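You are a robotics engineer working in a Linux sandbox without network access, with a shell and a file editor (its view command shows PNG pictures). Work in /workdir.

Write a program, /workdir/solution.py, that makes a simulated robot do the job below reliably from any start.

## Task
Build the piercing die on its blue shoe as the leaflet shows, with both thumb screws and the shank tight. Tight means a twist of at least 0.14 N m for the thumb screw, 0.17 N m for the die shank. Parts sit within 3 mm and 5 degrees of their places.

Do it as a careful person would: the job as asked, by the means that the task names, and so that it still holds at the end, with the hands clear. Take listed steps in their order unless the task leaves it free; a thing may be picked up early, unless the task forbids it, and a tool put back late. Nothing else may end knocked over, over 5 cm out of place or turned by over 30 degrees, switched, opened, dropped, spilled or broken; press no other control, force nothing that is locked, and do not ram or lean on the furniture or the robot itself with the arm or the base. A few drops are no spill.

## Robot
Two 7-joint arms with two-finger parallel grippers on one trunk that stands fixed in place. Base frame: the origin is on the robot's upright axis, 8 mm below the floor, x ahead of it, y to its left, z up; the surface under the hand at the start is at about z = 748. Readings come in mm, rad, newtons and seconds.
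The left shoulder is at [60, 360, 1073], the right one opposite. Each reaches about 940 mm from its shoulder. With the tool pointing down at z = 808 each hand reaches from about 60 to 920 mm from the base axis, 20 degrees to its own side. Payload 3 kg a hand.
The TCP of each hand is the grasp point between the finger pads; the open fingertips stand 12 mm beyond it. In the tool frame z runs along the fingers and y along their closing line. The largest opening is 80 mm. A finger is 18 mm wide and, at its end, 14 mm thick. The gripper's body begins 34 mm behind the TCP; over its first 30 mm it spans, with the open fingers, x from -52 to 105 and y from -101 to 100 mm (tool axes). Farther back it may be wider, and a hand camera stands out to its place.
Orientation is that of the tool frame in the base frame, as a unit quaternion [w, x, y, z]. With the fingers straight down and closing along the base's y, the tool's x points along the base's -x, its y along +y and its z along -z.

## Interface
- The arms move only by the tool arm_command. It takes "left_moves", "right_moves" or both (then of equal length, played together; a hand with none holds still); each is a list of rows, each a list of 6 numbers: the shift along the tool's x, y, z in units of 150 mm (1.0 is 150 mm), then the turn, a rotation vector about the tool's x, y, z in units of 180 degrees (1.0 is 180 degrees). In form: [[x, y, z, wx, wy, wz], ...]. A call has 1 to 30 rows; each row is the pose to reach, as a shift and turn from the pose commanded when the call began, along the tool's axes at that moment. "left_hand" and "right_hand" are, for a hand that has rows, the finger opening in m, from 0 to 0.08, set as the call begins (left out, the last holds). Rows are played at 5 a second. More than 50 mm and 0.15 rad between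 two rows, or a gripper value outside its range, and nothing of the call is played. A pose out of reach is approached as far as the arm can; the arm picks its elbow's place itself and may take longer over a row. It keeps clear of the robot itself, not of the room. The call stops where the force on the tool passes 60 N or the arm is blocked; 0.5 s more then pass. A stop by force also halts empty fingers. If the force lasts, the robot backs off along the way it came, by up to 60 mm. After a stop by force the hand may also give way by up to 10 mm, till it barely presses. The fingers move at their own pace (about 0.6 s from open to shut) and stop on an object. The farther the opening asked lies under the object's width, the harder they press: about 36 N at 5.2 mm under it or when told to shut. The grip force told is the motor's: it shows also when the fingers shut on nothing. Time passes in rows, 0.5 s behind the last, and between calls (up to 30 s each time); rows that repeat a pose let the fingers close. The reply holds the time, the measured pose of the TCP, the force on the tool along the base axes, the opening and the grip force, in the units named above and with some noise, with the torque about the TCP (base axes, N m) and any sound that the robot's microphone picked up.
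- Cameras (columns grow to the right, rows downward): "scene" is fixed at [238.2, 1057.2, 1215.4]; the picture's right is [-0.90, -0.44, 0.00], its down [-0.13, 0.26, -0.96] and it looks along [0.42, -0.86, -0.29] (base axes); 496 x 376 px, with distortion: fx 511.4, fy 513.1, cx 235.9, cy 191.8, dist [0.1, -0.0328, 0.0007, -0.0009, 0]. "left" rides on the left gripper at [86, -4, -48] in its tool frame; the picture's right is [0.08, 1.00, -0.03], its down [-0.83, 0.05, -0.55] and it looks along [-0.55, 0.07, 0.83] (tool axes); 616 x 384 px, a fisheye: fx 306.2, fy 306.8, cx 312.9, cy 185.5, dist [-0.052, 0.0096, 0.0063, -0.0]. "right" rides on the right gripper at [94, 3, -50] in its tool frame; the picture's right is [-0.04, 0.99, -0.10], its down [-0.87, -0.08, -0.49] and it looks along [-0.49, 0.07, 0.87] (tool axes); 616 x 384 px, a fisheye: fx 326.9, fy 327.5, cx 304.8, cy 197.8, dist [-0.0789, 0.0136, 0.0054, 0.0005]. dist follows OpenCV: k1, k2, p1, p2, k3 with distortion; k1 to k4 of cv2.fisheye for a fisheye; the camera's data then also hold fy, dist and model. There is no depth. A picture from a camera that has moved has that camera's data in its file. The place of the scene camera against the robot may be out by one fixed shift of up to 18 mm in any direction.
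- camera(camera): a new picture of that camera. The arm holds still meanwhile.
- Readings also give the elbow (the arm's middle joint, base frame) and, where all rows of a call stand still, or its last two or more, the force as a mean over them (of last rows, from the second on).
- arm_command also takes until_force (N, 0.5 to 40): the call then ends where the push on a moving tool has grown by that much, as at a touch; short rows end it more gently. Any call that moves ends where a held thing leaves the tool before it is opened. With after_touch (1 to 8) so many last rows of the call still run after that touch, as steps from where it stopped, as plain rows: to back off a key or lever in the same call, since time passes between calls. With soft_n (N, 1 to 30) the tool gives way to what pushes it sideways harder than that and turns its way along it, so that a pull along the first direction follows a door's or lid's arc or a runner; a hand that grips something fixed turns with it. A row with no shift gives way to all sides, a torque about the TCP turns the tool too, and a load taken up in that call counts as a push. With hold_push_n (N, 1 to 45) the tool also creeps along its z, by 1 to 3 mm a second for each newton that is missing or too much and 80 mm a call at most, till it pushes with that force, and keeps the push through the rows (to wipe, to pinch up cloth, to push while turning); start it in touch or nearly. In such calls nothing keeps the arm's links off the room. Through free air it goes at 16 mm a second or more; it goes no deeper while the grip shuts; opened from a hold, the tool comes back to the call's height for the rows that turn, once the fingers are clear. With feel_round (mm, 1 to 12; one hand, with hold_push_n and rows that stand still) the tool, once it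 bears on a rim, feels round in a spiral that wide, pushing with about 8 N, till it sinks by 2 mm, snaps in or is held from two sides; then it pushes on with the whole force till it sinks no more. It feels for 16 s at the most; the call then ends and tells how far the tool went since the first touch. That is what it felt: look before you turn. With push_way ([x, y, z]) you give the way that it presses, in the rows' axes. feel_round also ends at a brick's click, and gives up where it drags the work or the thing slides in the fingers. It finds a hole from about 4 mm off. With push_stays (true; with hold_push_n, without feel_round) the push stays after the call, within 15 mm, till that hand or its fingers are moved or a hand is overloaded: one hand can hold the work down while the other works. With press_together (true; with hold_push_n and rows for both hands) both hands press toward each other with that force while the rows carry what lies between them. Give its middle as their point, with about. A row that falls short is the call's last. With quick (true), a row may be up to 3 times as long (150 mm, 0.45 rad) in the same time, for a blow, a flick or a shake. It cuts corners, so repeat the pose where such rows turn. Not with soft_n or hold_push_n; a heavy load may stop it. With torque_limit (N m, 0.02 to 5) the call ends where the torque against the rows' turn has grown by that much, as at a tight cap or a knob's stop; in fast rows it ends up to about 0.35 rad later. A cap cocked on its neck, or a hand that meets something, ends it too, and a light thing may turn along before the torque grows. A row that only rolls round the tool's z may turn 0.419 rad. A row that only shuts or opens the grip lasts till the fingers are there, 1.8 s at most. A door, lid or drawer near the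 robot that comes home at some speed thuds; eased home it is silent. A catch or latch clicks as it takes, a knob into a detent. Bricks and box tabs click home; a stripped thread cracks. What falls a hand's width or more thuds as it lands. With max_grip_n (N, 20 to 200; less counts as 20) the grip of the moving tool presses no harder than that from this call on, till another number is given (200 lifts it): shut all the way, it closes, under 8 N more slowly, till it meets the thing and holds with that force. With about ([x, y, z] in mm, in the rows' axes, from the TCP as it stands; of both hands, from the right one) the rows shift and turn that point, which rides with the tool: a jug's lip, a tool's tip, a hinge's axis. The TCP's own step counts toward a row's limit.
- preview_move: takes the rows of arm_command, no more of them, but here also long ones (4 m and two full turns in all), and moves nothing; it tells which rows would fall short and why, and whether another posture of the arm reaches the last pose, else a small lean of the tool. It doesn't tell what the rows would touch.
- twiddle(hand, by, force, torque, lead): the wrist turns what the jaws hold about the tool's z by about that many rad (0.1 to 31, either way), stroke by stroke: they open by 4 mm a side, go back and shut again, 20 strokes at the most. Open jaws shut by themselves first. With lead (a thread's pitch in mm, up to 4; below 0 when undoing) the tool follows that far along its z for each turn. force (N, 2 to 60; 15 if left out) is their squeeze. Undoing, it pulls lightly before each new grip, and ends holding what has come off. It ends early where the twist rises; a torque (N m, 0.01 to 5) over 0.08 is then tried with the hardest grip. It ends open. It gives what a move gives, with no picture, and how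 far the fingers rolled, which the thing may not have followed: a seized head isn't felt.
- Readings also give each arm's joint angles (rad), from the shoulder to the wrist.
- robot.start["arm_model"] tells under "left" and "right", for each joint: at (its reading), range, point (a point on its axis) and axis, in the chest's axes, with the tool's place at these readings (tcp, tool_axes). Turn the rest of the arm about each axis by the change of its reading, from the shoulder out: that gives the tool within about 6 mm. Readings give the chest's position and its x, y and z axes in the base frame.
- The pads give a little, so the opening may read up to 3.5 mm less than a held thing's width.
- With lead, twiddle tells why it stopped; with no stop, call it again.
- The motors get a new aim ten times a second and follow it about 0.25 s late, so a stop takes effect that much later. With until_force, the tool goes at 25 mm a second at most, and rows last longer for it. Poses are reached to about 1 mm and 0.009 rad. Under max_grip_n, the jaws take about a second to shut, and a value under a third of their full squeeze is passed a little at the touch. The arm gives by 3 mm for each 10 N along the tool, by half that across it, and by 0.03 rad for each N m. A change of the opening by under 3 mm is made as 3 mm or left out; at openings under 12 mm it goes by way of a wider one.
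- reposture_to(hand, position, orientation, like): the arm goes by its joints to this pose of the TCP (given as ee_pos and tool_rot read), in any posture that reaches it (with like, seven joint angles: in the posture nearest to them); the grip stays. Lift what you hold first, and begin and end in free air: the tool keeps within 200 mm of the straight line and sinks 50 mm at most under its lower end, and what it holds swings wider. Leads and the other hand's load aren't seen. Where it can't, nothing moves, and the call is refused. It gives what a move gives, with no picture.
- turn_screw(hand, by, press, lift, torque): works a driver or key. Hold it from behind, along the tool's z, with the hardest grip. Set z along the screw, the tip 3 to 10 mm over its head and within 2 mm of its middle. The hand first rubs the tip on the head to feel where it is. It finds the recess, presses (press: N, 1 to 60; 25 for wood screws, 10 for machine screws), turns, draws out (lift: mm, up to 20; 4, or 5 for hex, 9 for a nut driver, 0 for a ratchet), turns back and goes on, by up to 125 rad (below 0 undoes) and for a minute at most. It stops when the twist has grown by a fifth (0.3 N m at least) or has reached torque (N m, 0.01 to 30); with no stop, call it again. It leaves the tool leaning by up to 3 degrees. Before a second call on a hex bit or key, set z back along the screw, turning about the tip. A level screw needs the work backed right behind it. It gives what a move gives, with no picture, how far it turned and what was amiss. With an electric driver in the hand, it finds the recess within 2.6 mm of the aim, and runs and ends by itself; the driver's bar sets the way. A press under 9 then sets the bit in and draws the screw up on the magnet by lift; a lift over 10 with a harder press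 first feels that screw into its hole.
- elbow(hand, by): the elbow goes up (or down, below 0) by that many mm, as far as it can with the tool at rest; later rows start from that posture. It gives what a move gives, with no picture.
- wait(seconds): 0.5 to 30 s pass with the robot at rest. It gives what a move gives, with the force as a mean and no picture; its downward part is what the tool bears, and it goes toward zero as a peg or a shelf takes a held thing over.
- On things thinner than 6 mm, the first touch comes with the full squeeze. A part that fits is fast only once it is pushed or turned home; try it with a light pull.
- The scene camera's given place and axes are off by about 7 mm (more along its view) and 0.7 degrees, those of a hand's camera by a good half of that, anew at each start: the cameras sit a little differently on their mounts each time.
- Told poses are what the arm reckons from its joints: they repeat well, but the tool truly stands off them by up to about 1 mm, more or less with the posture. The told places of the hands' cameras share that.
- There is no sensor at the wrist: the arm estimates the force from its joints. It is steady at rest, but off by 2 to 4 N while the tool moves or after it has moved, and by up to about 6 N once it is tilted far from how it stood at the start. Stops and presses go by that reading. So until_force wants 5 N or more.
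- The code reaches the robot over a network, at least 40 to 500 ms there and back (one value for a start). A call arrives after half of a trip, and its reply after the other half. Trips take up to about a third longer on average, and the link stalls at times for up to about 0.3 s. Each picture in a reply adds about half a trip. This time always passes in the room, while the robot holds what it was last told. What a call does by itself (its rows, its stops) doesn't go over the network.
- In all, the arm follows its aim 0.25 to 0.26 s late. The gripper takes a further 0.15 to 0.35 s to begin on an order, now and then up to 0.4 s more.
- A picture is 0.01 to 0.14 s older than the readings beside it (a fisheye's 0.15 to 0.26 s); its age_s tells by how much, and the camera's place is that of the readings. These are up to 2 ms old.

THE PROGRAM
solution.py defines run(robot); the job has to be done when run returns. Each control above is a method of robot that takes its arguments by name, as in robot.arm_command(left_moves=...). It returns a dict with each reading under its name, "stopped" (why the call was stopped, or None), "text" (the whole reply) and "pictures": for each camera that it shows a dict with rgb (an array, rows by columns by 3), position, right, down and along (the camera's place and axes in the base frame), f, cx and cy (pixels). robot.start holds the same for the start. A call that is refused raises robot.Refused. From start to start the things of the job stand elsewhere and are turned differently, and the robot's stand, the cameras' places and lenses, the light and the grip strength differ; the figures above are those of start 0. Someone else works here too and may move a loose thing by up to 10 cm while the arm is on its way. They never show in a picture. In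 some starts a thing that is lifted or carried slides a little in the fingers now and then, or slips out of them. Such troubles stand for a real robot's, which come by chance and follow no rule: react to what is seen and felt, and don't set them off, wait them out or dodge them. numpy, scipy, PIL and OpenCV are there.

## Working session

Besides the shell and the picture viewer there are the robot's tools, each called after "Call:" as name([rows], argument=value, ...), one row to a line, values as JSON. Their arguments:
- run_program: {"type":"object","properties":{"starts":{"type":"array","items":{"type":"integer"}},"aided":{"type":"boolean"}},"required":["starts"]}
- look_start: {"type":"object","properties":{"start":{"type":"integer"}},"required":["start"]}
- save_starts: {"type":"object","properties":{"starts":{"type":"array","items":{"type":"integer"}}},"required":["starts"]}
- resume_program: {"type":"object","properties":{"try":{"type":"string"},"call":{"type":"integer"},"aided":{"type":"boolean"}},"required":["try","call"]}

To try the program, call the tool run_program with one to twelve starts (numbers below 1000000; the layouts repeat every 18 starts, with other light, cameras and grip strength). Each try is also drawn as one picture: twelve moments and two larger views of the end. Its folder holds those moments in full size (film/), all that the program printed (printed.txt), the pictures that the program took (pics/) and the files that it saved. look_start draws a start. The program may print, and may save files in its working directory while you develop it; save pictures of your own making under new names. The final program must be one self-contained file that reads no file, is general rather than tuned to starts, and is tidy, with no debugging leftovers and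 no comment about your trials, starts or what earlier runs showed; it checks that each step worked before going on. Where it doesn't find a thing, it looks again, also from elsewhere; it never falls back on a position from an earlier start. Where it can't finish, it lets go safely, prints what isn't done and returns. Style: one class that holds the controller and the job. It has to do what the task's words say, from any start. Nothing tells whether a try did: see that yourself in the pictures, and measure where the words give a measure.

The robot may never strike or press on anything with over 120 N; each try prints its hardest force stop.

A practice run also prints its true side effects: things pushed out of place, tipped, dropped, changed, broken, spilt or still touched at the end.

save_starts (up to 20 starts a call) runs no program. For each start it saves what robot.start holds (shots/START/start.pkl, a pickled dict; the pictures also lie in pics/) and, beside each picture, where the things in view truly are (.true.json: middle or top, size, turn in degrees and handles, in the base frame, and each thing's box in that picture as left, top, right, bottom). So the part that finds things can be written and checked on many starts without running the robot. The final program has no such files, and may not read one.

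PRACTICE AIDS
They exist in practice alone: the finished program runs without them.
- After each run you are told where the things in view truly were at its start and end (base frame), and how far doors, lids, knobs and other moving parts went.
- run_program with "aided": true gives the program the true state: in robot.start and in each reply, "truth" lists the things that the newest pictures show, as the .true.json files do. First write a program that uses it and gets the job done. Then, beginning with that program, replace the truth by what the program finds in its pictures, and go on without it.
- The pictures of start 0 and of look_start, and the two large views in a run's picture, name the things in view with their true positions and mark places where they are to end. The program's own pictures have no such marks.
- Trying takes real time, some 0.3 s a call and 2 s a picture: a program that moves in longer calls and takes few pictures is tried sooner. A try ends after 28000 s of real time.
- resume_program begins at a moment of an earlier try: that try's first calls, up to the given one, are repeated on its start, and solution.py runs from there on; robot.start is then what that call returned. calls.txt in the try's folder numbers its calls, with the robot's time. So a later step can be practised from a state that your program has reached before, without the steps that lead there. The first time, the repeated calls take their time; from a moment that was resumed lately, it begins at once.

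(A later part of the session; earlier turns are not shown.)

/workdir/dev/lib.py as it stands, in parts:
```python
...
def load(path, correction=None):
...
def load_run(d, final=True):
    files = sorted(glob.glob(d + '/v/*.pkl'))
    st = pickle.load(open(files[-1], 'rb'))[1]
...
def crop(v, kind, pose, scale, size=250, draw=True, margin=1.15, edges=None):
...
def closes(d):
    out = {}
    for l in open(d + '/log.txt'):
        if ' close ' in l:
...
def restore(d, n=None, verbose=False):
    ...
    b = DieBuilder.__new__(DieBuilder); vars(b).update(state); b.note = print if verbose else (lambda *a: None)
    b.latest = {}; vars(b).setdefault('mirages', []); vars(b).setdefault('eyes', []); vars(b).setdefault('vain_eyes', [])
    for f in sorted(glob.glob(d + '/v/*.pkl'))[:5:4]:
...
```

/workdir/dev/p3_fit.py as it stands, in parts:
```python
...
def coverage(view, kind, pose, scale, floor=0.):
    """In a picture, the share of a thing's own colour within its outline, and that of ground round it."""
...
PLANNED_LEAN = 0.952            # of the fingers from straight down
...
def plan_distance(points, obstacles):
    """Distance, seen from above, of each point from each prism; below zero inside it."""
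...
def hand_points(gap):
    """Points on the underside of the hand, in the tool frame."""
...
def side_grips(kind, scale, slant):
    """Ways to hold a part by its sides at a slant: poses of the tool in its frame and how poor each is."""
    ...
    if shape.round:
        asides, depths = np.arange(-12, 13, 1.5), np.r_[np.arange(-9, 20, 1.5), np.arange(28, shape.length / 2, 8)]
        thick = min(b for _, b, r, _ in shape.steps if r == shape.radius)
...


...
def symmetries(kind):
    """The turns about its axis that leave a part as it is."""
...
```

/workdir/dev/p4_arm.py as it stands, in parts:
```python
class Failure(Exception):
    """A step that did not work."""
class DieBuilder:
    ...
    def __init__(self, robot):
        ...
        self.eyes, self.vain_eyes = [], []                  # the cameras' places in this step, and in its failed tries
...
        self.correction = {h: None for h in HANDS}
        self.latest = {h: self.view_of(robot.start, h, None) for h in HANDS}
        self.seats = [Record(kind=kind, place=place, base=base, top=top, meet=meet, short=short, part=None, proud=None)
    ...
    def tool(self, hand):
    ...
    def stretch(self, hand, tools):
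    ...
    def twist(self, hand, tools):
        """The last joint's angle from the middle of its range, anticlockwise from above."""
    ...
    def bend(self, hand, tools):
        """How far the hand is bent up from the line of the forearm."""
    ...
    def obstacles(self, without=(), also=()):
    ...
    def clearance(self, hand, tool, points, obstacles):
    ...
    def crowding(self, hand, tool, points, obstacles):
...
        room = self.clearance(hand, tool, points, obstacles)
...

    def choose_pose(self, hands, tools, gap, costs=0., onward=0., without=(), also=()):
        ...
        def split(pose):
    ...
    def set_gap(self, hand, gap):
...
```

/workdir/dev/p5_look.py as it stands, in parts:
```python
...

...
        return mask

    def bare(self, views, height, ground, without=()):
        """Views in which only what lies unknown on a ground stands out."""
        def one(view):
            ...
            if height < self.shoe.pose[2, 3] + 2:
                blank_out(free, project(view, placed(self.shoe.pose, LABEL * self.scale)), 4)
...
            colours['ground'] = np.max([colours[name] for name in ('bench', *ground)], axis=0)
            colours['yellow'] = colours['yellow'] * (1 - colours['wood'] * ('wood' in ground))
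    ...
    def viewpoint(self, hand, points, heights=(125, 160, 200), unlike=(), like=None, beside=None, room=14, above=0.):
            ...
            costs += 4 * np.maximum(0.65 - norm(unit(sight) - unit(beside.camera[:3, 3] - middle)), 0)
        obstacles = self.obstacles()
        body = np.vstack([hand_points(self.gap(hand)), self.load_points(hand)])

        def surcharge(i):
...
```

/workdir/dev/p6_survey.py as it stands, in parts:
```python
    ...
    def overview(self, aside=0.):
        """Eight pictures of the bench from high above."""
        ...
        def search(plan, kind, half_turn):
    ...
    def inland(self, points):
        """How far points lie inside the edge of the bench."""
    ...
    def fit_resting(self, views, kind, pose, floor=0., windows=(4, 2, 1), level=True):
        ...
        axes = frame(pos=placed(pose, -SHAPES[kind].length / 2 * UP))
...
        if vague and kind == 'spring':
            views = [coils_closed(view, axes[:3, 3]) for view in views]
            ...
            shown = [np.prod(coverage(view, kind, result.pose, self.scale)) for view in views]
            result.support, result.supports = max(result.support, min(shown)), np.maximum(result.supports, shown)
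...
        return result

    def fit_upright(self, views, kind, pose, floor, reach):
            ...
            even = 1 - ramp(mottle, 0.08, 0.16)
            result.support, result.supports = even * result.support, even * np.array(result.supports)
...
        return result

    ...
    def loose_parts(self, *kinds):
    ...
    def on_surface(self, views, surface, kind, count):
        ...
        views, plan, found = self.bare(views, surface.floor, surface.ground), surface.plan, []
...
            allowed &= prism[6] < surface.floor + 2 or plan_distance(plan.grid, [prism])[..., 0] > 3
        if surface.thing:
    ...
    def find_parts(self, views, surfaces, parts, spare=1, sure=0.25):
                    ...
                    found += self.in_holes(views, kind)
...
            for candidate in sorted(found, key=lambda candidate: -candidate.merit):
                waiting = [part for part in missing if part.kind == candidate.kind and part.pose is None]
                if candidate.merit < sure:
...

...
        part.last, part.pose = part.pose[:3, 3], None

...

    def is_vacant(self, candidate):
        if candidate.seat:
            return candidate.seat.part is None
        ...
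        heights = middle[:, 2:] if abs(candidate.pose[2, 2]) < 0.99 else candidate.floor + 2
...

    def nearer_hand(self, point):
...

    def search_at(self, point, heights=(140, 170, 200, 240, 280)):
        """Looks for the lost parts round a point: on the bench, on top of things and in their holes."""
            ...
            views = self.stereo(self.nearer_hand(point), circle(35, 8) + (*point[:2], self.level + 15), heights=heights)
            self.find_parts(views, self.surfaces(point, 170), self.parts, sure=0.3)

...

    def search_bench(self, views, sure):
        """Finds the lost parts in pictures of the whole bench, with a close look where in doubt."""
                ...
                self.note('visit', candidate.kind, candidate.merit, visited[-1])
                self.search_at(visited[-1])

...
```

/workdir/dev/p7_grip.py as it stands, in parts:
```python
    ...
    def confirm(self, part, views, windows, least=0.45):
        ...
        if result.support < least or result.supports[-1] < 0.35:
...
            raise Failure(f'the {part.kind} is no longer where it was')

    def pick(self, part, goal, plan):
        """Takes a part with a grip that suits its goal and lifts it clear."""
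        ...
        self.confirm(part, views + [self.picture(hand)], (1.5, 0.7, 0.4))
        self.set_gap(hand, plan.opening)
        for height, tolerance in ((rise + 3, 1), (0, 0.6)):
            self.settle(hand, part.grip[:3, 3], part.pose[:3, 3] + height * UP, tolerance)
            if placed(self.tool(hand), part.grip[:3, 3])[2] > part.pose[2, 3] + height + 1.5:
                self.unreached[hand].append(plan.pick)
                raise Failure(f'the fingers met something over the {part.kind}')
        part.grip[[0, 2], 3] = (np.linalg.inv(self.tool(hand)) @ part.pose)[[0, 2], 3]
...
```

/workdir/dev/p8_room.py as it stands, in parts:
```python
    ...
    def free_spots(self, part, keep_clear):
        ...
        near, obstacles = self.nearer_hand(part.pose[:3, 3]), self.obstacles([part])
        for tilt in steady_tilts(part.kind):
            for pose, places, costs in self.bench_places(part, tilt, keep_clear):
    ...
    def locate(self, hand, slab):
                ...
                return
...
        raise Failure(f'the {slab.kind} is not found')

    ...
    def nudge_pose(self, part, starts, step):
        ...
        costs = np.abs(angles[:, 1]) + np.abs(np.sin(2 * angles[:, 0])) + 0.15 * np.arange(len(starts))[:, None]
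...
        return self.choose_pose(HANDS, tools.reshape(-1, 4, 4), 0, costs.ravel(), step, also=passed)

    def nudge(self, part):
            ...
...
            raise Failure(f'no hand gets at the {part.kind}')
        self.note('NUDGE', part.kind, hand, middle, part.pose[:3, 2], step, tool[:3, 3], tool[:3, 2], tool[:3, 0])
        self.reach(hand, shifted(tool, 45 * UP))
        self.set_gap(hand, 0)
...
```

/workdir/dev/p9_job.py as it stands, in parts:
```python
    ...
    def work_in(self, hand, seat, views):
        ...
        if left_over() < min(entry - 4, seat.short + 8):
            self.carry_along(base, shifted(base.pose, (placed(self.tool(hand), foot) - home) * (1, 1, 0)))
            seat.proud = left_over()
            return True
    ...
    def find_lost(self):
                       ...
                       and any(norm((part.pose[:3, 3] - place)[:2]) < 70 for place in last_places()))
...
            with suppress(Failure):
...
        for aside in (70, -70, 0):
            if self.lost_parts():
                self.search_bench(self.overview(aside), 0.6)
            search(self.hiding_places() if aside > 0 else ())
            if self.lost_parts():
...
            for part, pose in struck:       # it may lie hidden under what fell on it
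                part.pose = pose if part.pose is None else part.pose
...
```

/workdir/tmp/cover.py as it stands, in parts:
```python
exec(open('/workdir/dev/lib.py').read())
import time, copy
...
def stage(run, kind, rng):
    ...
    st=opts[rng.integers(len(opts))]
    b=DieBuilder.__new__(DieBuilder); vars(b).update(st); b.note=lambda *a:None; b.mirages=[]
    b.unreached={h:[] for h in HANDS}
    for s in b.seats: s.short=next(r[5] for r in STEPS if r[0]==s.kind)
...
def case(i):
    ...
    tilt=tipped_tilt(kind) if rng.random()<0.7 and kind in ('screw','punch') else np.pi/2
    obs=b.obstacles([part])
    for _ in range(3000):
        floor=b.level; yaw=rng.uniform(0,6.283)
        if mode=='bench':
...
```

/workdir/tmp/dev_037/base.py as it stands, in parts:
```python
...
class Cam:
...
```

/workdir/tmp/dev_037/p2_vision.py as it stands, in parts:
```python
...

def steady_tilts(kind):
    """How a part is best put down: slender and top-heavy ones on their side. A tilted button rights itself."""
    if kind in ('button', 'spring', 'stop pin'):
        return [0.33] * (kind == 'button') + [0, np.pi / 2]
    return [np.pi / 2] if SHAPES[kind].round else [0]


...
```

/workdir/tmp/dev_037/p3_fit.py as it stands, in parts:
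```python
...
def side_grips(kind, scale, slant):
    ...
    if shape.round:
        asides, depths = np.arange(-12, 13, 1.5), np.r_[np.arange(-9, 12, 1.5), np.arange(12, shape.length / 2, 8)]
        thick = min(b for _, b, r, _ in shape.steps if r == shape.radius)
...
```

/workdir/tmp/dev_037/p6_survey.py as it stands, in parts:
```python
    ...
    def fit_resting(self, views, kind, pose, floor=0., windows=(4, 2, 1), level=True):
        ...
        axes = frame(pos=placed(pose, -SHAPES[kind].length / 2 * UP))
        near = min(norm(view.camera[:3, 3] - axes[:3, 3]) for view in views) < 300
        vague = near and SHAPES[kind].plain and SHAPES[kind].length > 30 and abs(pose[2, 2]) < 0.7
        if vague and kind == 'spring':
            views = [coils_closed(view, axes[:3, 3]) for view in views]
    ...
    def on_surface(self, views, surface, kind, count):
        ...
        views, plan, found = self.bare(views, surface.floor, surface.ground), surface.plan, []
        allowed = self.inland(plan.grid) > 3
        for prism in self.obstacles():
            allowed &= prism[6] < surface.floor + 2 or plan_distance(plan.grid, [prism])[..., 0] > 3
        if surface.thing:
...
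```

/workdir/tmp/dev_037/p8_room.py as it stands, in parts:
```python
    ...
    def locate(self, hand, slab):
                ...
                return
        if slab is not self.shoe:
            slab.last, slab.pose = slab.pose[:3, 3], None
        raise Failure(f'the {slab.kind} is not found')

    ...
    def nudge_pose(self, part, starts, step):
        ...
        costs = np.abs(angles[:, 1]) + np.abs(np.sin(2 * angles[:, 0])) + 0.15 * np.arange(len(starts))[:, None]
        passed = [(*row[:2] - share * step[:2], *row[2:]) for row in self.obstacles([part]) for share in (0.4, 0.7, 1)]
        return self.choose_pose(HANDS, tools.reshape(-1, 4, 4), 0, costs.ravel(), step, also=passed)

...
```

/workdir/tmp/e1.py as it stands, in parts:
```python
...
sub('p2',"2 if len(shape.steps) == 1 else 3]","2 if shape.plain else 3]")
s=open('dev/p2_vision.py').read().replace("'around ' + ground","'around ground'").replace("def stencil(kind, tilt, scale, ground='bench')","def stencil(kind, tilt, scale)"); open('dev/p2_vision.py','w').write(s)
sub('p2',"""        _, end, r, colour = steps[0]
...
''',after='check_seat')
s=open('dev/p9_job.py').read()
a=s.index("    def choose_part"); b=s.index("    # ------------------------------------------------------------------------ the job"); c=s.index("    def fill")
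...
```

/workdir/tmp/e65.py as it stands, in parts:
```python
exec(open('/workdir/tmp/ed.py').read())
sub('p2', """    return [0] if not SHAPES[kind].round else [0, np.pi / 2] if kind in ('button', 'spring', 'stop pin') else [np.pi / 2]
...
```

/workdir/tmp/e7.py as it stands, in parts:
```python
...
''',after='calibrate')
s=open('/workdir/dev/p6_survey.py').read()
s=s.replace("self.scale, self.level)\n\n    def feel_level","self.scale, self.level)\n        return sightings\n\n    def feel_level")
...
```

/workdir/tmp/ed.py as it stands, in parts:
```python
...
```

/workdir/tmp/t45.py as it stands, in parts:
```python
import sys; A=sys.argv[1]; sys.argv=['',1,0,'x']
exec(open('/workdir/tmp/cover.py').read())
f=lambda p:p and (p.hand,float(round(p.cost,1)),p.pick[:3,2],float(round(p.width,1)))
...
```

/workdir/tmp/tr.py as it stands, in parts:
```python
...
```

View /workdir/tmp/c.png

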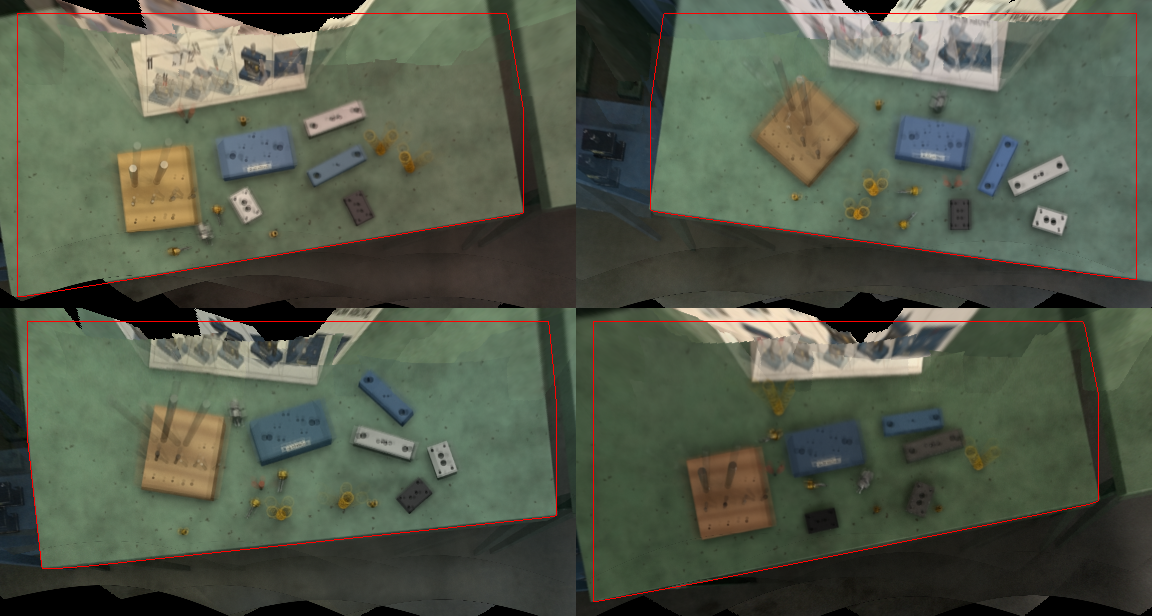

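```bash
cd /workdir; cp -r dev tmp/dev_037; python - <<'E'
exec(open('/workdir/tmp/ed.py').read())
# 1 lying parts keep the height that their floor gives
sub('dev/p6_survey.py','''        near = min(norm(view.camera[:3, 3] - axes[:3, 3]) for view in views) < 300
        vague = near and SHAPES[kind].plain and SHAPES[kind].length > 30 and abs(pose[2, 2]) < 0.7
''','''        near, lying = min(norm(view.camera[:3, 3] - axes[:3, 3]) for view in views) < 300, abs(pose[2, 2]) < 0.7
        vague = near and lying and SHAPES[kind].plain and SHAPES[kind].length > 30
''')
sub('dev/p6_survey.py','''            result.support, result.supports = max(result.support, min(shown)), np.maximum(result.supports, shown)
        return result
''','''            result.support, result.supports = max(result.support, min(shown)), np.maximum(result.supports, shown)
        if level and lying:         # its floor tells its height better than pictures do
            result.pose[2, 3] = pose[2, 3]
        return result
''')
# 2 grips low enough for a part on its head
sub('dev/p3_fit.py',"np.r_[np.arange(-9, 12, 1.5), np.arange(12, shape.length / 2, 8)]","np.r_[np.arange(-9, 20, 1.5), np.arange(28, shape.length / 2, 8)]")
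# 3 a held part may come a little nearer than planned
sub('dev/p4_arm.py','''        room = self.clearance(hand, tool, points, obstacles)
        return 1.5 * (1 - ramp(room, 1, 9)) ** 2 if room > 1 else np.inf
''','''        """A cost of lacking room. A grip turns out a little off its plan, so a loaded hand makes do with less."""
        room = self.clearance(hand, tool, points, obstacles)
        return 1.5 * (max(9 - room, 0) / 8) ** 2 if room > (-0.3 if self.held[hand] else 1) else np.inf
''')
# 4 spring on its post by colour
sub('dev/p6_survey.py','''            result.support, result.supports = even * result.support, even * np.array(result.supports)
''','''            result.support, result.supports = even * result.support, even * np.array(result.supports)
        if kind == 'spring':        # its coils make a ragged outline, so its colour counts too
            shown = [coverage(view, kind, pose, self.scale, floor)[0] - 0.1 for view in views]
            result.support, result.supports = max(result.support, np.mean(shown)), np.maximum(result.supports, shown)
''')
# 5 nudge sweep
sub('dev/p8_room.py','''        passed = [(*row[:2] - share * step[:2], *row[2:]) for row in self.obstacles([part]) for share in (0.4, 0.7, 1)]
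''','''        passed = [(*row[:2] - gone * unit(step)[:2], *row[2:])
                  for row, gone in product(self.obstacles([part]), span(10, norm(step), 10))]
''')
# 6 block and shoe are measured anew before a wide search
sub('dev/p8_room.py','''        if slab is not self.shoe:
            slab.last, slab.pose = slab.pose[:3, 3], None
''','''        if slab.kind not in ('shoe', 'block'):
            self.lose(slab)
''')
sub('dev/p9_job.py','''        for aside in (70, -70, 0):
            if self.lost_parts():
                self.search_bench(self.overview(aside), 0.6)
            search(self.hiding_places() if aside > 0 else ())
''','''        for slab in (self.block, self.shoe) if self.lost_parts() else ():
            with suppress(Failure):
                self.locate(self.nearer_hand(slab.pose[:3, 3]), slab)
        for aside in (70, -70, 0):
            if self.lost_parts():
                self.search_bench(self.overview(aside), 0.6)
            search(self.hiding_places() if aside > 0 else ())
            if self.lost_parts():
                self.mirages.clear()
                search(last_places())
''')
# 7 mirages
sub('dev/p4_arm.py','''        self.correction = {h: None for h in HANDS}
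''','''        self.mirages = []                                   # poses in which parts were seen but not got hold of
        self.correction = {h: None for h in HANDS}
''')
sub('dev/p6_survey.py','''            for candidate in sorted(found, key=lambda candidate: -candidate.merit):
''','''            for candidate, mirage in product(found, self.mirages):
                off = np.linalg.inv(mirage) @ candidate.pose
                if norm(off[:2, 2]) < 0.2 and max(norm(off[:2, 3]), abs(candidate.pose - mirage)[2, 3]) < 4:
                    candidate.merit *= 0.7
            for candidate in sorted(found, key=lambda candidate: -candidate.merit):
''')
sub('dev/p6_survey.py','''    def is_vacant(self, candidate):
''','''    def lose(self, part):
        """Takes a part for lost; whatever shows in its pose is trusted less from now on."""
        self.mirages.append(part.pose)
        part.last, part.pose = part.pose[:3, 3], None

    def footprints(self):
        """The obstacles less the rims of upright round things, under which a thin part can roll."""
        return self.obstacles() * (1, 1, 1, 1, 1, 0.6, 1)

    def is_vacant(self, candidate):
''')
sub('dev/p6_survey.py','''        obstacles = self.obstacles()
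        return not np.any((plan_distance(middle, obstacles) < 3) & (obstacles[:, 6] > heights))
''','''        taken = self.footprints()
        return not np.any((plan_distance(middle, taken) < 3) & (taken[:, 6] > heights))
''')
sub('dev/p6_survey.py','''        allowed = self.inland(plan.grid) > 3
        for prism in self.obstacles():
''','''        allowed = (self.inland(plan.grid) > 3) & (self.remoteness(plan.grid).min(0) < 50)
        for prism in self.footprints():
''')
sub('dev/p7_grip.py','''            part.last, part.pose = part.pose[:3, 3], None
            raise Failure(f'the {part.kind} is no longer where it was')
''','''            self.lose(part)
            raise Failure(f'the {part.kind} is no longer where it was')
''')
sub('dev/p7_grip.py','''            self.set_gap(hand, plan.opening)
            raise Failure(f'the fingers did not get the {part.kind}')
''','''            self.set_gap(hand, plan.opening)
            if part.last is not None:
                self.withdraw(hand)
                self.lose(part)
            raise Failure(f'the fingers did not get the {part.kind}')
''')
sub('dev/p8_room.py','''        else:
            raise Failure(f'no hand gets at the {part.kind}')
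''','''        else:
            self.lose(part)
            raise Failure(f'no hand gets at the {part.kind}')
''')
# 9 what lies off the bench is not looked at
sub('dev/p5_look.py','''                blank_out(free, project(view, placed(self.shoe.pose, LABEL * self.scale)), 4)
''','''                blank_out(free, project(view, placed(self.shoe.pose, LABEL * self.scale)), 4)
                free *= 1 - self.off_bench(view)
''')
sub('dev/p5_look.py','''    def bare(self, views''','''    def off_bench(self, view):
        mask = np.ones_like(view.free)
        edge = np.vstack(np.linspace(self.bench, np.roll(self.bench, -1, 0), 60))
        blank_out(mask, project(view, np.c_[edge, np.full(len(edge), self.level)]), 0)
        return mask

    def bare(self, views''')
sub('dev/lib.py',"vars(b).setdefault('eyes', []);","vars(b).setdefault('mirages', []); vars(b).setdefault('eyes', []);")
sub('tmp/cover.py',"b.note=lambda *a:None\n","b.note=lambda *a:None; b.mirages=[]\n")
E
cat dev/debug.py | head -60; ls tmp/*.py | tr '\n' ' '
```

```text
# ======== debug harness (not in the final file)
import pickle, time, traceback
np.set_printoptions(precision=2, suppress=True, linewidth=200)
_LOG = open('log.txt', 'w'); _T0 = time.time()
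def _fmt(a):
    if isinstance(a, (float, np.floating)): return f'{a:.3f}'
    return str(a)
def _note(self, *a):
    print(f'[{self.robot.n} t{self.reading["time"]:.0f} r{time.time()-_T0:.0f}]', *map(_fmt, a), file=_LOG, flush=True)
DieBuilder.note = _note
class Spy:
    def __init__(s, robot):
        s.r = robot; s.start = robot.start; s.Refused = robot.Refused; s.n = 0; s.truth = robot.start.get('truth')
        s.f = open('trace.txt', 'w')
    def __getattr__(s, name):
        def call(**kw):
            r = getattr(s.r, name)(**kw); s.n += 1
            if 'truth' in r: s.truth = r['truth']
            if isinstance(s.truth, dict): s.truth = s.truth.get('things')
            h = kw.get('hand') or ('left' if 'left_moves' in kw else 'right')
            o = {k: (len(v) if k.endswith('moves') else v) for k, v in kw.items()}
            extra = [l for l in r['text'].split('\n') if l.split(':')[0] not in s.start and 'joints allow' not in l and 'mean force' not in l and 'so far' not in l]
            st = '' if name in ('camera', 'preview_move') else f"t{r['time']} {r[h+'_ee_pos']} F{r[h+'_contact_force']} M{r[h+'_moment']} gap {r[h+'_finger_gap']} {r[h+'_gripper_force']} q7 {r[h+'_joint angles'][6]}"
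            print(s.n, name, o, st, ' | '.join(e[:230] for e in extra), file=s.f, flush=True)
            return r
        return call
_picture = DieBuilder.picture
def _pic(self, hand):
    v = _picture(self, hand); v.n = self.robot.n
    import os; os.makedirs('v', exist_ok=True)
    state = {k: x for k, x in vars(self).items() if k not in ('robot', 'latest')}
    d = {k: x for k, x in vars(v).items() if k not in ('free', 'shades', 'colours')}
    d['rgb'] = cv2.imencode('.png', v.rgb)[1]
    pickle.dump((d, state, self.robot.truth), open(f'v/{v.n:04d}.pkl', 'wb'))
    return v
DieBuilder.picture = _pic

def _checkpoint(self, name):
    import os; os.makedirs('c', exist_ok=True)
    state = {k: x for k, x in vars(self).items() if k not in ('robot', 'latest')}
    pickle.dump((self.robot.n, state), open(f'c/{self.robot.n:04d}.pkl', 'wb'))
    self.note('CHECKPOINT', name)
DieBuilder.checkpoint = _checkpoint
def _restore(robot, blob):
    import base64, zlib
    n, state = pickle.loads(zlib.decompress(base64.b64decode(blob)))
    b = DieBuilder.__new__(DieBuilder); vars(b).update(state)
    b.robot = Spy(robot); b.robot.n = n; b.robot.start = state['reading']; b.latest = {}
    for h in HANDS: b.picture(h)
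    return b
RESUME = None
def _spy_on(self, hand, seat):
    self.picture(hand)
    return [(t['name'][:5], t['centre'][:2], round(t['foot_top_z'][1] - seat.part.pose[2, 3], 1), t['yaw']) for t in self.robot.truth or [] if (seat.kind in t['name'] and norm(np.array(t['centre'][:2]) - seat.part.pose[:2, 3]) < 15) or seat.base in t['name']]
DieBuilder.spy_on = _spy_on
def _true_top(self):
    T = self.robot.truth or []; c0 = self.shoe.pose[:3, 3]
    get = lambda *N: [t for t in T if t['name'] in N and norm((t['centre'] - c0)[:2]) < 150]
    lo = get('die shoe', 'die plate', 'stripper plate'); hi = get('punch plate', 'top plate', 'die shank')
tmp/ba.py tmp/c1.py tmp/c2.py tmp/c3.py tmp/c4.py tmp/cl_head.py tmp/col.py tmp/cover.py tmp/dry.py tmp/dry2.py tmp/dry3.py tmp/e1.py tmp/e2.py tmp/e3.py tmp/e4.py tmp/e5.py tmp/e6.py tmp/e60.py tmp/e61.py tmp/e62.py tmp/e63.py tmp/e64.py tmp/e65.py tmp/e7.py tmp/ed.py tmp/final_027.py tmp/final_028.py tmp/final_034.py tmp/g.py tmp/ht.py tmp/ins.py tmp/jq.py tmp/jq2.py tmp/m1.py tmp/mem.py tmp/mont.py tmp/mp.py tmp/mv.py tmp/pp.py tmp/pv.py tmp/shoe.py tmp/t1.py tmp/t10.py tmp/t11.py tmp/t12.py tmp/t13.py tmp/t2.py tmp/t20.py tmp/t21.py tmp/t22.py tmp/t23.py tmp/t24.py tmp/t25.py tmp/t26.py tmp/t27.py tmp/t28.py tmp/t29.py tmp/t3.py tmp/t30.py tmp/t31.py tmp/t32.py tmp/t33.py tmp/t34.py tmp/t35.py tmp/t36.py tmp/t37.py tmp/t38.py tmp/t39.py tmp/t4.py tmp/t40.py tmp/t41.py tmp/t42.py tmp/t43.py tmp/t44.py tmp/t45.py tmp/t46.py tmp/t47.py tmp/t5.py tmp/t50.py tmp/t51.py tmp/t52.py tmp/t6.py tmp/t7.py tmp/t8.py tmp/t9.py tmp/tab.py tmp/tr.py tmp/where.py 
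```

```bash
cd /workdir; ./ev 037_start337 100 4000 | grep -E "INJECT|FAILURE|found (post|dowel)" | cut -c1-90 | head -24; python tmp/tr.py 037_start337 "guide post" | tail -5;  python tmp/tr.py 037_start337 "dowel pin" | tail -3; sed -n 1,40p tmp/t47.py | cut -c1-200
```

```text
[109] INJECT stop pin [680 -70 851 ] 73
[110] FAILURE the stop pin slipped out of the fingers
[146] FAILURE the screw is no longer where it was
[171] INJECT screw [ 635 -245 796] 33
[172] FAILURE the screw slipped out of the fingers
[221] INJECT stripper [ 638 -462 795] 34
[222] FAILURE the stripper slipped out of the fingers
[352] INJECT dowel [ 608 -101 854] 73
[353] FAILURE the dowel slipped out of the fingers
[423] found dowel 0.37 [ 669 -322 761] 0.00 11 
[429] FAILURE the dowel is no longer where it was
[507] found dowel 0.45 [ 669 -321 761] 0.00 11 
[513] FAILURE the dowel is no longer where it was
[571] found dowel 0.32 [636 19 784] 1.00 0 
[585] FAILURE the dowel is no longer where it was
[668] found dowel 0.33 [ 691 -339 795 ] 1.00 11 
[680] FAILURE the dowel is no longer where it was
[873] found dowel 0.32 [ 718 -369 749] -0.40 8 
[885] FAILURE the dowel is no longer where it was
[944] INJECT die plate [ 609 -138 830] 70
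[945] FAILURE the die plate slipped out of the fingers
[1019] INJECT button tilted [635 160 791]
[1020] FAILURE the button slipped out of the fingers
[1116] INJECT button tilted [ 755 -182 791]
6 guide post [860.0, 174.0, 805.0] yaw 46.0 tilt 0
6 guide post [827.0, 136.0, 805.0] yaw -76.0 tilt 0
1353 guide post [927.0, -53.0, 754.0] yaw -41.0 tilt 90
1442 guide post [574.0, 14.0, 754.0] yaw 129.0 tilt 90
2625 dowel pin [687.0, -185.0, 777.0] yaw -73.0 tilt 1
2639 dowel pin [755.0, -196.0, 777.0] yaw -73.0 tilt 1
2653 dowel pin [796.0, -203.0, 777.0] yaw -73.0 tilt 0
exec(open('/workdir/dev/lib.py').read())
d='runs/037_start342'; ims=[]
for n in (313,316,487,490,606,609):
    v=load(f'{d}/v/{n:04d}.pkl'); st=v.state
    print(n,[(t['name'],t['centre']) for t in v.truth if 'dowel' in t['name'] or 'post' in t['name']], v.camera[:3,3])
    for p in st['parts']:
        if p.kind=='dowel' and p.pose is not None and p.pose[0,3]<800: ims.append(crop(v,'dowel',p.pose,st['scale'],size=300,margin=1.8)); break
cv2.imwrite('tmp/c.png',np.vstack([np.hstack(ims[:3]),np.hstack(ims[3:])])[...,::-1])
```

```bash
cd /workdir; cat > tmp/rs.py <<'E'
exec(open('/workdir/dev/lib.py').read())
# rs.py RUN from to x y [max]: replays the close searches that show a place
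d='runs/'+sys.argv[1]; lo,hi=map(int,sys.argv[2:4]); P=np.array([*map(float,sys.argv[4:6]),750]); M=int(sys.argv[6]) if len(sys.argv)>6 else 4
ns=sorted(int(f[-8:-4]) for f in glob.glob(d+'/v/*.pkl'))
cs=sorted({int(l.split()[0][1:]) for l in open(d+'/log.txt') if ' cand ' in l})
for n in cs:
    if not lo<=n<=hi or n not in ns or M==0: continue
    b=restore(d,n); views=[load(f'{d}/v/{k:04d}.pkl',b.correction) for k in (ns[ns.index(n)-1],n)]
    if not all(norm(v.camera[:3,3]-P)<330 and sample(v.free,project(v,P[None])[None])[0,0]>0.5 for v in views): continue
    out=[]; b.note=lambda *a: out.append(a); M-=1
    b.find_parts(views,b.surfaces(P,170),b.parts,sure=0.3)
    print(n,[(a[1],a[2],round(a[5]),round(a[6]),round(a[7]),round(float(a[-1]),2)) for a in out if a[0]=='cand' and a[2]!='hole' and a[-1]>0.12],[(a[1],a[3].round()) for a in out if a[0]=='found'],flush=True)
E
python tmp/tr.py 037_start337 "dowel pin" | sed -n 3,5p;  (python tmp/rs.py 037_start337 1442 2600 574 14 4 > tmp/o1 2>&1 &  grep -E "cand dowel" runs/037_start337/log.txt | awk '$NF>0.4' | head -3 | cut -c1-120; wait); cat tmp/o1
```

```text
362 dowel pin [627.0, 9.0, 750.0] yaw -41.0 tilt 90
912 dowel pin [622.0, -169.0, 808.0] yaw -82.0 tilt 0
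919 dowel pin [621.0, -169.0, 777.0] yaw -73.0 tilt 0
[371 t743 r698] cand dowel 2 0.722 0.725 628.500 10.400 0.000 0.985 0.957 0.456
[409 t796 r740] cand dowel hole 1.000 [744.84 113.15 788.72] 1.000 0.204 0.784
[487 t934 r865] cand dowel hole 1.000 [773.81 146.22 788.72] 1.000 0.065 0.767
1445 [('post', 2, 590, 26, 0, 0.23), ('post', 2, 542, -63, -3, 0.12), ('post', 2, 654, -133, 44, 0.14)] []
1451 [('post', 0, 552, -14, 0, 0.14), ('post', 2, 590, 26, 0, 0.24), ('post', 2, 656, -129, 42, 0.15)] []
1489 [('post', 2, 580, 16, 0, 0.17), ('post', 2, 552, -8, 0, 0.19)] []
1527 [('post', 2, 572, 10, 0, 0.19), ('post', 2, 550, -10, 0, 0.16)] []
```

```bash
cd /workdir; python tmp/rs.py 037_start337 360 420 627 9 2; cat > tmp/t53.py <<'E'
exec(open('/workdir/dev/lib.py').read())
d='runs/037_start337'; ns=sorted(int(f[-8:-4]) for f in glob.glob(d+'/v/*.pkl')); ims=[]
for n in (1445,1489):
    b=restore(d,n); views=[load(f'{d}/v/{k:04d}.pkl',b.correction) for k in (ns[ns.index(n)-1],n)]
    b.note=lambda *a: a[0]=='cand' and a[2]==2 and abs(a[6]-14)<50 and print(np.array(a[3:],float))
    b.find_parts(views,b.surfaces(np.array([574,14,750.]),170),b.parts,sure=0.3)
    bare=b.bare(views,b.level,[])
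    r=b.resting_fit(bare,'post',np.pi/2,574,14,b.level,np.radians(39)); print(r.support,r.supports,[e.share for e in r.edges],[coverage(v,'post',r.pose,b.scale) for v in bare])
    ims+=[crop(v,'post',r.pose,b.scale,size=280,margin=1.4) for v in bare]
cv2.imwrite('tmp/c.png',np.hstack(ims)[...,::-1])
E
python tmp/t53.py
```

```text
365 [('dowel', 0, 610, -4, 0, 0.14), ('dowel', 2, 628, 8, 0, 0.24), ('dowel', 2, 562, 82, 0, 0.12)] []
371 [('dowel', 0, 626, 2, 0, 0.15), ('dowel', 2, 628, 10, 0, 0.44), ('dowel', 2, 546, -32, 0, 0.19)] [('dowel', array([615.,  -5., 750.]))]
[  0.47   0.6  590.    25.5    0.     0.83   0.88   0.23]
0.7142857142857143 [0.61 0.76] [np.float64(0.34615384615384615), np.float64(0.5657894736842105)] [(np.float32(0.8670867), np.float32(0.7037407)), (np.float32(0.8391616), np.float32(0.7826256))]
[  0.5    0.49 579.5   16.5    0.     0.79   1.     0.17]
[  0.46   0.56 552.5   -7.5    0.     0.71   1.     0.19]
0.5533596837944664 [0.65 0.52] [np.float64(0.6578947368421053), np.float64(0.9053254437869822)] [(np.float32(0.8277038), np.float32(0.7878452)), (np.float32(0.76653224), np.float32(0.6302024))]
```

View /workdir/tmp/c.png

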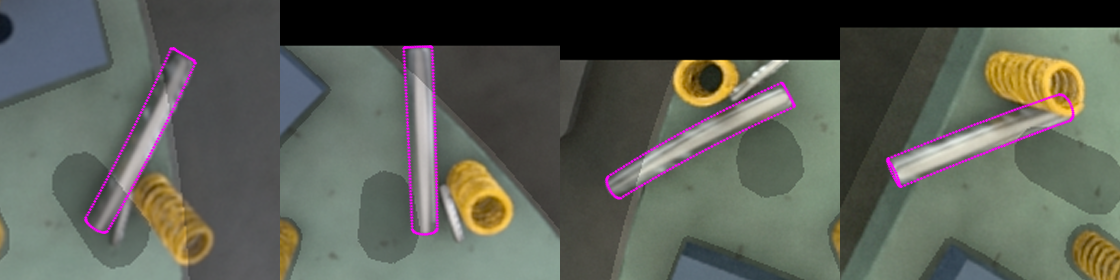

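```bash
cd /workdir; python - <<'E'
exec(open('/workdir/tmp/ed.py').read())
sub('dev/p6_survey.py','def search_at(self, point, heights=(140, 170, 200, 240, 280)):','def search_at(self, point, sure=0.3, heights=(140, 170, 200, 240, 280)):')
sub('dev/p6_survey.py','self.parts, sure=0.3)','self.parts, sure=sure)')
sub('dev/p6_survey.py','def search_bench(self, views, sure):','def search_bench(self, views, sure, sure_close_by=0.3):')
sub('dev/p6_survey.py','self.search_at(visited[-1])','self.search_at(visited[-1], sure_close_by)')
sub('dev/p9_job.py','''        for aside in (70, -70, 0):
            if self.lost_parts():
                self.search_bench(self.overview(aside), 0.6)
''','''        for aside, sure in ((70, 0.3), (-70, 0.25), (0, 0.2)):
            if self.lost_parts():
                self.search_bench(self.overview(aside), 0.6, sure)
''')
sub('dev/p9_job.py','                search(last_places())\n','                search(last_places(), sure=sure)\n')
E
cat > tmp/t54.py <<'E'
exec(open('/workdir/dev/lib.py').read())
import re
for r in sys.argv[1:]:
    d='runs/'+r; b=restore(d); out=[]; b.note=lambda *a: out.append(a)
    views=[load(f,b.correction) for f in sorted(glob.glob(d+'/v/*.pkl'))[:8]]
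    old={id(p):p.pose for p in b.parts}
    for p in b.parts:
        if p.kind not in SLOTS: p.pose=None
    b.search_at=lambda *a: None
    b.search_bench(views,0.33)
    was=[float(re.search(r' (\d\.\d+) \[',l).group(1)) for l in open(d+'/log.txt') if '] found' in l][:12]
    print(r,len(b.lost_parts()),np.sort([a[2] for a in out if a[0]=='found'])[:5],np.sort(was)[:5],max(min(norm((p.pose-o)[:3,3]) for o in old.values()) for p in b.parts if p.pose is not None).round(1),flush=True)
E
python tmp/t54.py 037_start33{6,7,8,9} > tmp/o1 2>&1 & python tmp/t54.py 037_start34{0,1,2,3,4}; wait; cat tmp/o1
cat > tmp/t55.py <<'E'
exec(open('/workdir/dev/lib.py').read())
d='runs/037_start339'
for n,ks in ((775,(769,)),(775,(772,775)),(775,(780,783)),(775,(755,)),(775,(734,737))):
    b=restore(d,n); seat=[s for s in b.seats if s.kind=='spring' and s.part is not None and s.part.pose[0,3]>730][0]
    print(ks,b.seen_proud(seat,[load(f'{d}/v/{k:04d}.pkl') for k in ks]))
E
python tmp/t55.py; python tmp/t50.py | grep -c "None None"; python tmp/t50.py | grep -v None | head -3
```

```text
037_start340 0 [0.49 0.5  0.53 0.56 0.64] [0.5  0.54 0.56 0.56 0.64] 1.1
037_start341 0 [0.56 0.64 0.65 0.65 0.7 ] [0.5  0.64 0.65 0.65 0.7 ] 0.9
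037_start342 0 [0.64 0.66 0.67 0.76 0.81] [0.64 0.67 0.69 0.76 0.81] 0.3
037_start343 0 [0.58 0.58 0.63 0.66 0.69] [0.58 0.58 0.63 0.66 0.69] 0.1
037_start344 0 [0.49 0.57 0.63 0.67 0.69] [0.49 0.57 0.63 0.67 0.69] 0.2
037_start336 0 [0.54 0.62 0.64 0.65 0.69] [0.54 0.61 0.64 0.65 0.69] 0.2
037_start337 1 [0.58 0.61 0.76 0.8  0.81] [0.58 0.61 0.65 0.76 0.8 ] 0.1
037_start338 0 [0.63 0.66 0.67 0.69 0.69] [0.63 0.66 0.67 0.68 0.69] 0.6
037_start339 0 [0.41 0.56 0.6  0.62 0.66] [0.37 0.56 0.6  0.62 0.66] 0.6
(769,) (np.float64(-0.9811845645232324), np.float32(0.6260344))
(772, 775) (np.float64(3.61980224747208), np.float32(0.32233077))
(780, 783) (np.float64(2.0072290205397394), np.float32(0.67779267))
(755,) (np.float64(15.427198591393108), np.float64(0.0761904761904762))
(734, 737) (np.float64(12.116098481527843), np.float64(0.08854166666666667))
17
[297, 311, 314, 317, 320, 325, 328, 331]
742.6284495199202 0.9392994895465309 {'left': 0, 'right': 0}
794 174 self ('left', 7.4, array([ 0.45,  0.54, -0.71]), array([ 0.45,  0.54, -0.71]), 13.2)
```

```bash
cd /workdir; grep -m2 visit runs/037_start337/log.txt; python tmp/t50.py | grep -v "None None" | cut -c1-150; cat >> tmp/t55.py <<'E'
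views=b.bare([load(f'{d}/v/{k:04d}.pkl') for k in (769,772,775,780)],seat.part.pose[2,3],[],[seat.part])
print([coverage(v,'spring',seat.part.pose,b.scale,b.shoe.pose[2,3]) for v in views])
ims=[crop(v,'spring',seat.part.pose,b.scale,size=200) for v in views]
for v in views: v.rgb=np.dstack([np.float32(v.colours['yellow'])*200+55]*3)
cv2.imwrite('tmp/c.png',np.vstack([np.hstack(ims),np.hstack([crop(v,'spring',seat.part.pose,b.scale,size=200,draw=False) for v in views])])[...,::-1])
E
python tmp/t55.py | tail -1
```

```text
[86 t162 r161] visit shank 0.290 [ 873.44 -180.23  758.62]
[401 t782 r728] visit dowel 0.229 [624.59  32.42 750.07]
[297, 311, 314, 317, 320, 325, 328, 331]
742.6284495199202 0.9392994895465309 {'left': 0, 'right': 0}
794 174 self ('left', 7.4, array([ 0.45,  0.54, -0.71]), array([ 0.45,  0.54, -0.71]), 13.2)
   [770. 172. 778.] [0. 0. 1.] None ('left', 0.5, array([ 0.,  0., -1.]), array([ 0.,  0., -1.]), 13.2)
   [575.  97. 778.] [0. 0. 1.] None ('left', 0.5, array([ 0.,  0., -1.]), array([ 0.,  0., -1.]), 13.2)
   [603. 497. 749.] [0.71 0.71 0.  ] None ('left', 3.5, array([-0.56, -0.56, -0.61]), array([ 0.1 , -0.6 , -0.79]), 13.2)
   [575. 502. 749.] [0. 1. 0.] None ('left', 3.5, array([-0.  , -0.79, -0.61]), array([ 0.1 , -0.6 , -0.79]), 13.2)
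   [577. 497. 749.] [-0.71  0.71  0.  ] None ('left', 3.7, array([ 0.56, -0.56, -0.61]), array([ 0.1 , -0.6 , -0.79]), 13.2)
   [557.  97. 749.] [-1.  0.  0.] None ('right', 3.7, array([ 0.79, -0.  , -0.61]), array([-0.21,  0.57, -0.79]), 13.2)
   [802. 174. 749.] [-0.71 -0.71  0.  ] None ('left', 3.5, array([ 0.56,  0.56, -0.61]), array([ 0.1 , -0.6 , -0.79]), 13.2)
[(np.float32(0.7260344), np.float32(0.38659662)), (np.float32(0.14809123), np.float32(0.046204504)), (np.float32(0.69657034), np.float32(0.026189536)), (np.float32(0.7752515), np.float32(0.024605816))]
```

View /workdir/tmp/c.png

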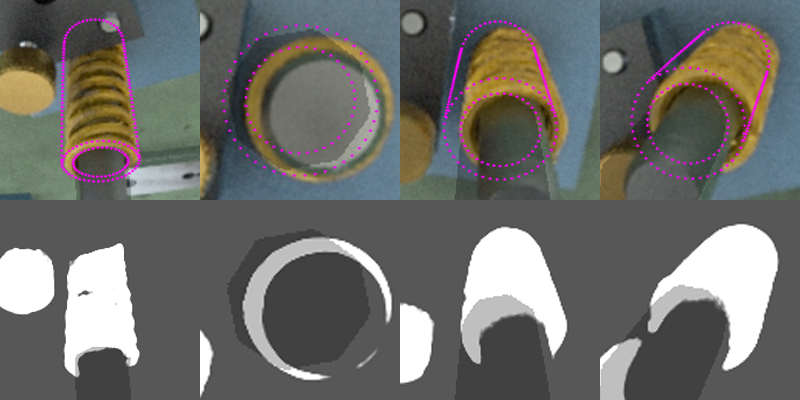

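```bash
cd /workdir; python - <<'E'
exec(open('/workdir/tmp/ed.py').read())
sub('dev/p6_survey.py','''            shown = [coverage(view, kind, pose, self.scale, floor)[0] - 0.1 for view in views]
            result.support, result.supports = max(result.support, np.mean(shown)), np.maximum(result.supports, shown)
''','''            shown = max(coverage(view, kind, pose, self.scale, floor)[0] for view in views) - 0.08
            result.support, result.supports = max(result.support, shown), np.maximum(result.supports, shown)
''')
sub('dev/p9_job.py','''            self.carry_along(base, shifted(base.pose, (placed(self.tool(hand), foot) - home) * (1, 1, 0)))
''','''            if part.kind != 'spring':       # a close fit tells where the die is
                self.carry_along(base, shifted(base.pose, (placed(self.tool(hand), foot) - home) * (1, 1, 0)))
''')
E
cat > tmp/t56.py <<'E'
exec(open('/workdir/dev/lib.py').read())
b=restore('runs/037_start344',328); part=b.loose_parts('stop pin')[0]; k='stop pin'
up=resting_pose(k,np.pi,b.scale,794,174,b.level,0); ly=resting_pose(k,np.pi/2,b.scale,700,374,b.level,0)
for sl in range(112,151,7):
    t,c=side_grips(k,b.scale,np.radians(sl))
    h=[b.is_handy(k,p@symmetries(k)@t[:,None],13.2,b.level,PLANNED_LEAN).any(1) for p in (up,ly)]
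    print(sl,len(t),h[0].sum(),h[1].sum(),(h[0]&h[1]).sum(),t[h[0]][:3,:3,3].tolist(),c[h[0]][:3])
E
python tmp/t56.py
```

```text
112 213 0 38 0 [] []
119 209 0 22 0 [] []
126 206 32 22 1 [[-3.0, 0.0, -16.5], [-4.5, 0.0, -16.5], [-1.5, 0.0, -16.5]] [6.72 6.72 6.74]
133 201 33 20 1 [[-1.5, 0.0, -16.5], [-3.0, 0.0, -16.5], [0.0, 0.0, -16.5]] [7.23 7.24 7.28]
140 180 35 20 3 [[0.0, 0.0, -16.5], [-1.5, 0.0, -16.5], [0.0, 0.0, -18.0]] [7.79 7.8  7.89]
147 161 35 0 0 [[0.0, 0.0, -16.5], [1.5, 0.0, -16.5], [0.0, 0.0, -18.0]] [8.4  8.47 8.49]
```

```bash
cd /workdir; sed -i 's/range(112,151,7)/(127.5,135,142.5)/; s/t\[h\[0\]\]\[:3/t[h[0]\&h[1]][:3/' tmp/t56.py; cat >> tmp/t56.py <<'E'
    for hand in HANDS:
      for x,y,yaw in ((790,176,0.78),(700,374,0),(600,374,3.14)):
        T=(resting_pose(k,np.pi/2,b.scale,x,y,b.level,yaw)@symmetries(k)@t[h[0]&h[1]][:,None]).reshape(-1,4,4); T=T[b.is_handy(k,T,13.2,b.level,PLANNED_LEAN)][:1]
        if len(T) and hand=='left': print('   ',x,y,T[0,:3,2],b.stretch(hand,T),b.twist(hand,T),b.bend(hand,T),b.clearance(hand,T[0],hand_points(21),b.obstacles([part])))
E
python tmp/t56.py
```

```text
127.5 205 32 21 1 [[-10.5, 0.0, -16.5]] [6.82 6.85 6.86]
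    790 176 [ 0.43  0.43 -0.79] [632.19] [2.17] [-0.56] -26.245255332448544
    700 374 [ 0.61  0.   -0.79] [489.49] [0.74] [0.24] -24.898306220544896
    600 374 [-0.61  0.   -0.79] [602.51] [-2.38] [-1.54] -43.54259367402952
135 191 33 20 1 [[-10.5, 0.0, -16.5]] [7.38 7.42 7.44]
    790 176 [ 0.5   0.5  -0.71] [629.65] [2.27] [-0.46] -33.62856396025917
    700 374 [ 0.71  0.   -0.71] [489.71] [0.72] [0.43] -31.294251270626205
    600 374 [-0.71  0.   -0.71] [631.57] [-2.38] [-1.74] -51.4467945344428
142.5 172 35 32 6 [[-9.0, 0.0, -16.5], [-10.5, 0.0, -16.5], [-9.0, 0.0, -18.0]] [7.97 8.05 8.06]
    790 176 [ 0.56  0.56 -0.61] [629.45] [2.37] [-0.35] -45.27745195139153
    700 374 [ 0.79  0.   -0.61] [496.24] [0.69] [0.61] -45.27745195139153
    600 374 [-0.79  0.   -0.61] [660.14] [-2.38] [-1.93] -59.87395651722942
```

```bash
cd /workdir; sed -i 's/PLANNED_LEAN)\]\[:1\]/PLANNED_LEAN)]/; s/b.clearance(hand,T\[0\],hand_points(21),b.obstacles(\[part\]))/[round(b.clearance(hand,u,hand_points(21),b.obstacles([part])),1) for u in T]/; s/(127.5,135,142.5)/(-127.5,-135,-142.5)/' tmp/t56.py; python tmp/t56.py | cut -c1-220
```

```text
-127.5 205 32 21 1 [[10.5, 0.0, -16.5]] [6.82 6.85 6.86]
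    790 176 [ 0.43  0.43 -0.79] [632.19] [-0.97] [-0.56] [np.float64(14.3)]
    700 374 [ 0.61 -0.   -0.79] [489.49] [-2.4] [0.24] [np.float64(-19.8)]
    600 374 [-0.61  0.   -0.79] [602.51] [0.76] [-1.54] [np.float64(-43.5)]
-135 191 33 20 1 [[10.5, 0.0, -16.5]] [7.38 7.42 7.44]
    790 176 [ 0.5   0.5  -0.71] [629.65] [-0.87] [-0.46] [np.float64(4.9)]
    700 374 [ 0.71 -0.   -0.71] [489.71] [-2.42] [0.43] [np.float64(-19.6)]
    600 374 [-0.71  0.   -0.71] [631.57] [0.76] [-1.74] [np.float64(-48.6)]
-142.5 172 35 32 6 [[9.0, 0.0, -16.5], [10.5, 0.0, -16.5], [9.0, 0.0, -18.0]] [7.97 8.05 8.06]
    790 176 [ 0.56  0.56 -0.61] [629.45 629.01 628.91 628.47 628.56 628.37] [-0.77 -0.77 -0.77 -0.77 -0.77 -0.76] [-0.35 -0.35 -0.35 -0.35 -0.35 -0.35] [np.float64(0.9), np.float64(2.4), np.float64(0.9), np.float64(2.3),
    700 374 [ 0.79 -0.   -0.61] [496.24 495.47 494.96 494.18 494.69 493.69] [-2.46 -2.46 -2.46 -2.46 -2.45 -2.46] [0.61 0.61 0.61 0.61 0.61 0.62] [np.float64(-20.9), np.float64(-19.4), np.float64(-20.9), np.float64(-19.4
    600 374 [-0.79  0.   -0.61] [660.14 659.87 661.61 661.34 659.6  663.09] [0.76 0.76 0.76 0.76 0.76 0.76] [-1.93 -1.93 -1.94 -1.94 -1.94 -1.94] [np.float64(-38.2), np.float64(-38.2), np.float64(-36.8), np.float64(-36.8
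```

```bash
cd /workdir; python - <<'E'
exec(open('/workdir/tmp/ed.py').read())
sub('dev/p2_vision.py','''def steady_tilts(kind):
    """How a part is best put down: slender and top-heavy ones on their side. A tilted button rights itself."""
    if kind in ('button', 'spring', 'stop pin'):
        return [0.33] * (kind == 'button') + [0, np.pi / 2]
    return [np.pi / 2] if SHAPES[kind].round else [0]
''','''def steady_tilts(part):
    """How a part is best put down: slender and top-heavy ones on their side.

    Near the bench the hand cannot tilt by a quarter turn, but a part that is let go aslant does the rest:
    a button rights itself, and a part that stood on its head topples.
    """
    tilts = [0.33] * (part.kind == 'button') + [1.95] * int(part.pose[2, 2] < -0.9)
    if part.kind in ('button', 'spring', 'stop pin'):
        return tilts + [0, np.pi / 2]
    return tilts + [np.pi / 2 if SHAPES[part.kind].round else 0]
''')
s=open('dev/p8_room.py').read().replace('steady_tilts(part.kind)','steady_tilts(part)'); open('dev/p8_room.py','w').write(s)
sub('tmp/cover.py',"    obs=b.obstacles([part])\n","    obs=b.obstacles([part])\n    if os.environ.get('HEAD'): tilt=0 if sh.plain else np.pi\n")
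E
grep -n steady_tilts dev/*.py; HEAD=1 python tmp/cover.py 5 1 bench 2 3 7 10 11 15 0 4 > tmp/o1 2>&1 & HEAD=1 python tmp/cover.py 6 1 bench,top 2 3 7 10 11 15 18 19; wait; cat tmp/o1
```

```text
dev/p2_vision.py:110:def steady_tilts(part):
dev/p8_room.py:28:        for tilt in steady_tilts(part):
dev/p8_room.py:61:        for tilt, drop in product(steady_tilts(part) + [0], (1.5, 10)):
2 stop 12.3 stop pin bench 029_start305 [554.  79. 745.] 0 20 24s
3 stop 11.5 screw bench 035_start314 [574. 127. 741.] 0 231 24s
7 stop 9.1 shank bench 035_start313 [ 872. -196.  732.] 0 74 21s
10 stop 16.6 stop pin top 029_start293 [807. 231. 763.] 24 337 19s
11 free_up screw top 035_start316 [837.  93. 767.] 23 151 18s
15 stop 8.5 shank top 035_start310 [716.  16. 856.] 110 41 16s
18 stop 10.8 stop pin bench 029_start305 [537. -29. 745.] 0 45 19s
19 stop 13.7 screw bench 029_start299 [758. -91. 744.] 0 353 24s
2 NONE stop pin bench 029_start299 [805. 102. 744.] 0 94 26s
3 stop 10.7 screw bench 035_start313 [524. 175. 732.] 0 246 16s
7 stop 9.7 shank bench 035_start316 [ 794. -188.  745.] 0 42 23s
10 stop 13.4 stop pin bench 035_start313 [ 661. -104.  732.] 0 192 40s
11 stop 11.7 screw bench 035_start310 [640.  57. 746.] 0 355 32s
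15 stop 9.4 shank bench 029_start293 [696. 166. 739.] 0 85 35s
0 direct 0.6 dowel bench 035_start316 [ 532. -127.  784.] 0 289 0s
4 direct 0.5 post bench 035_start310 [804. 200. 859.] 0 135 0s
```

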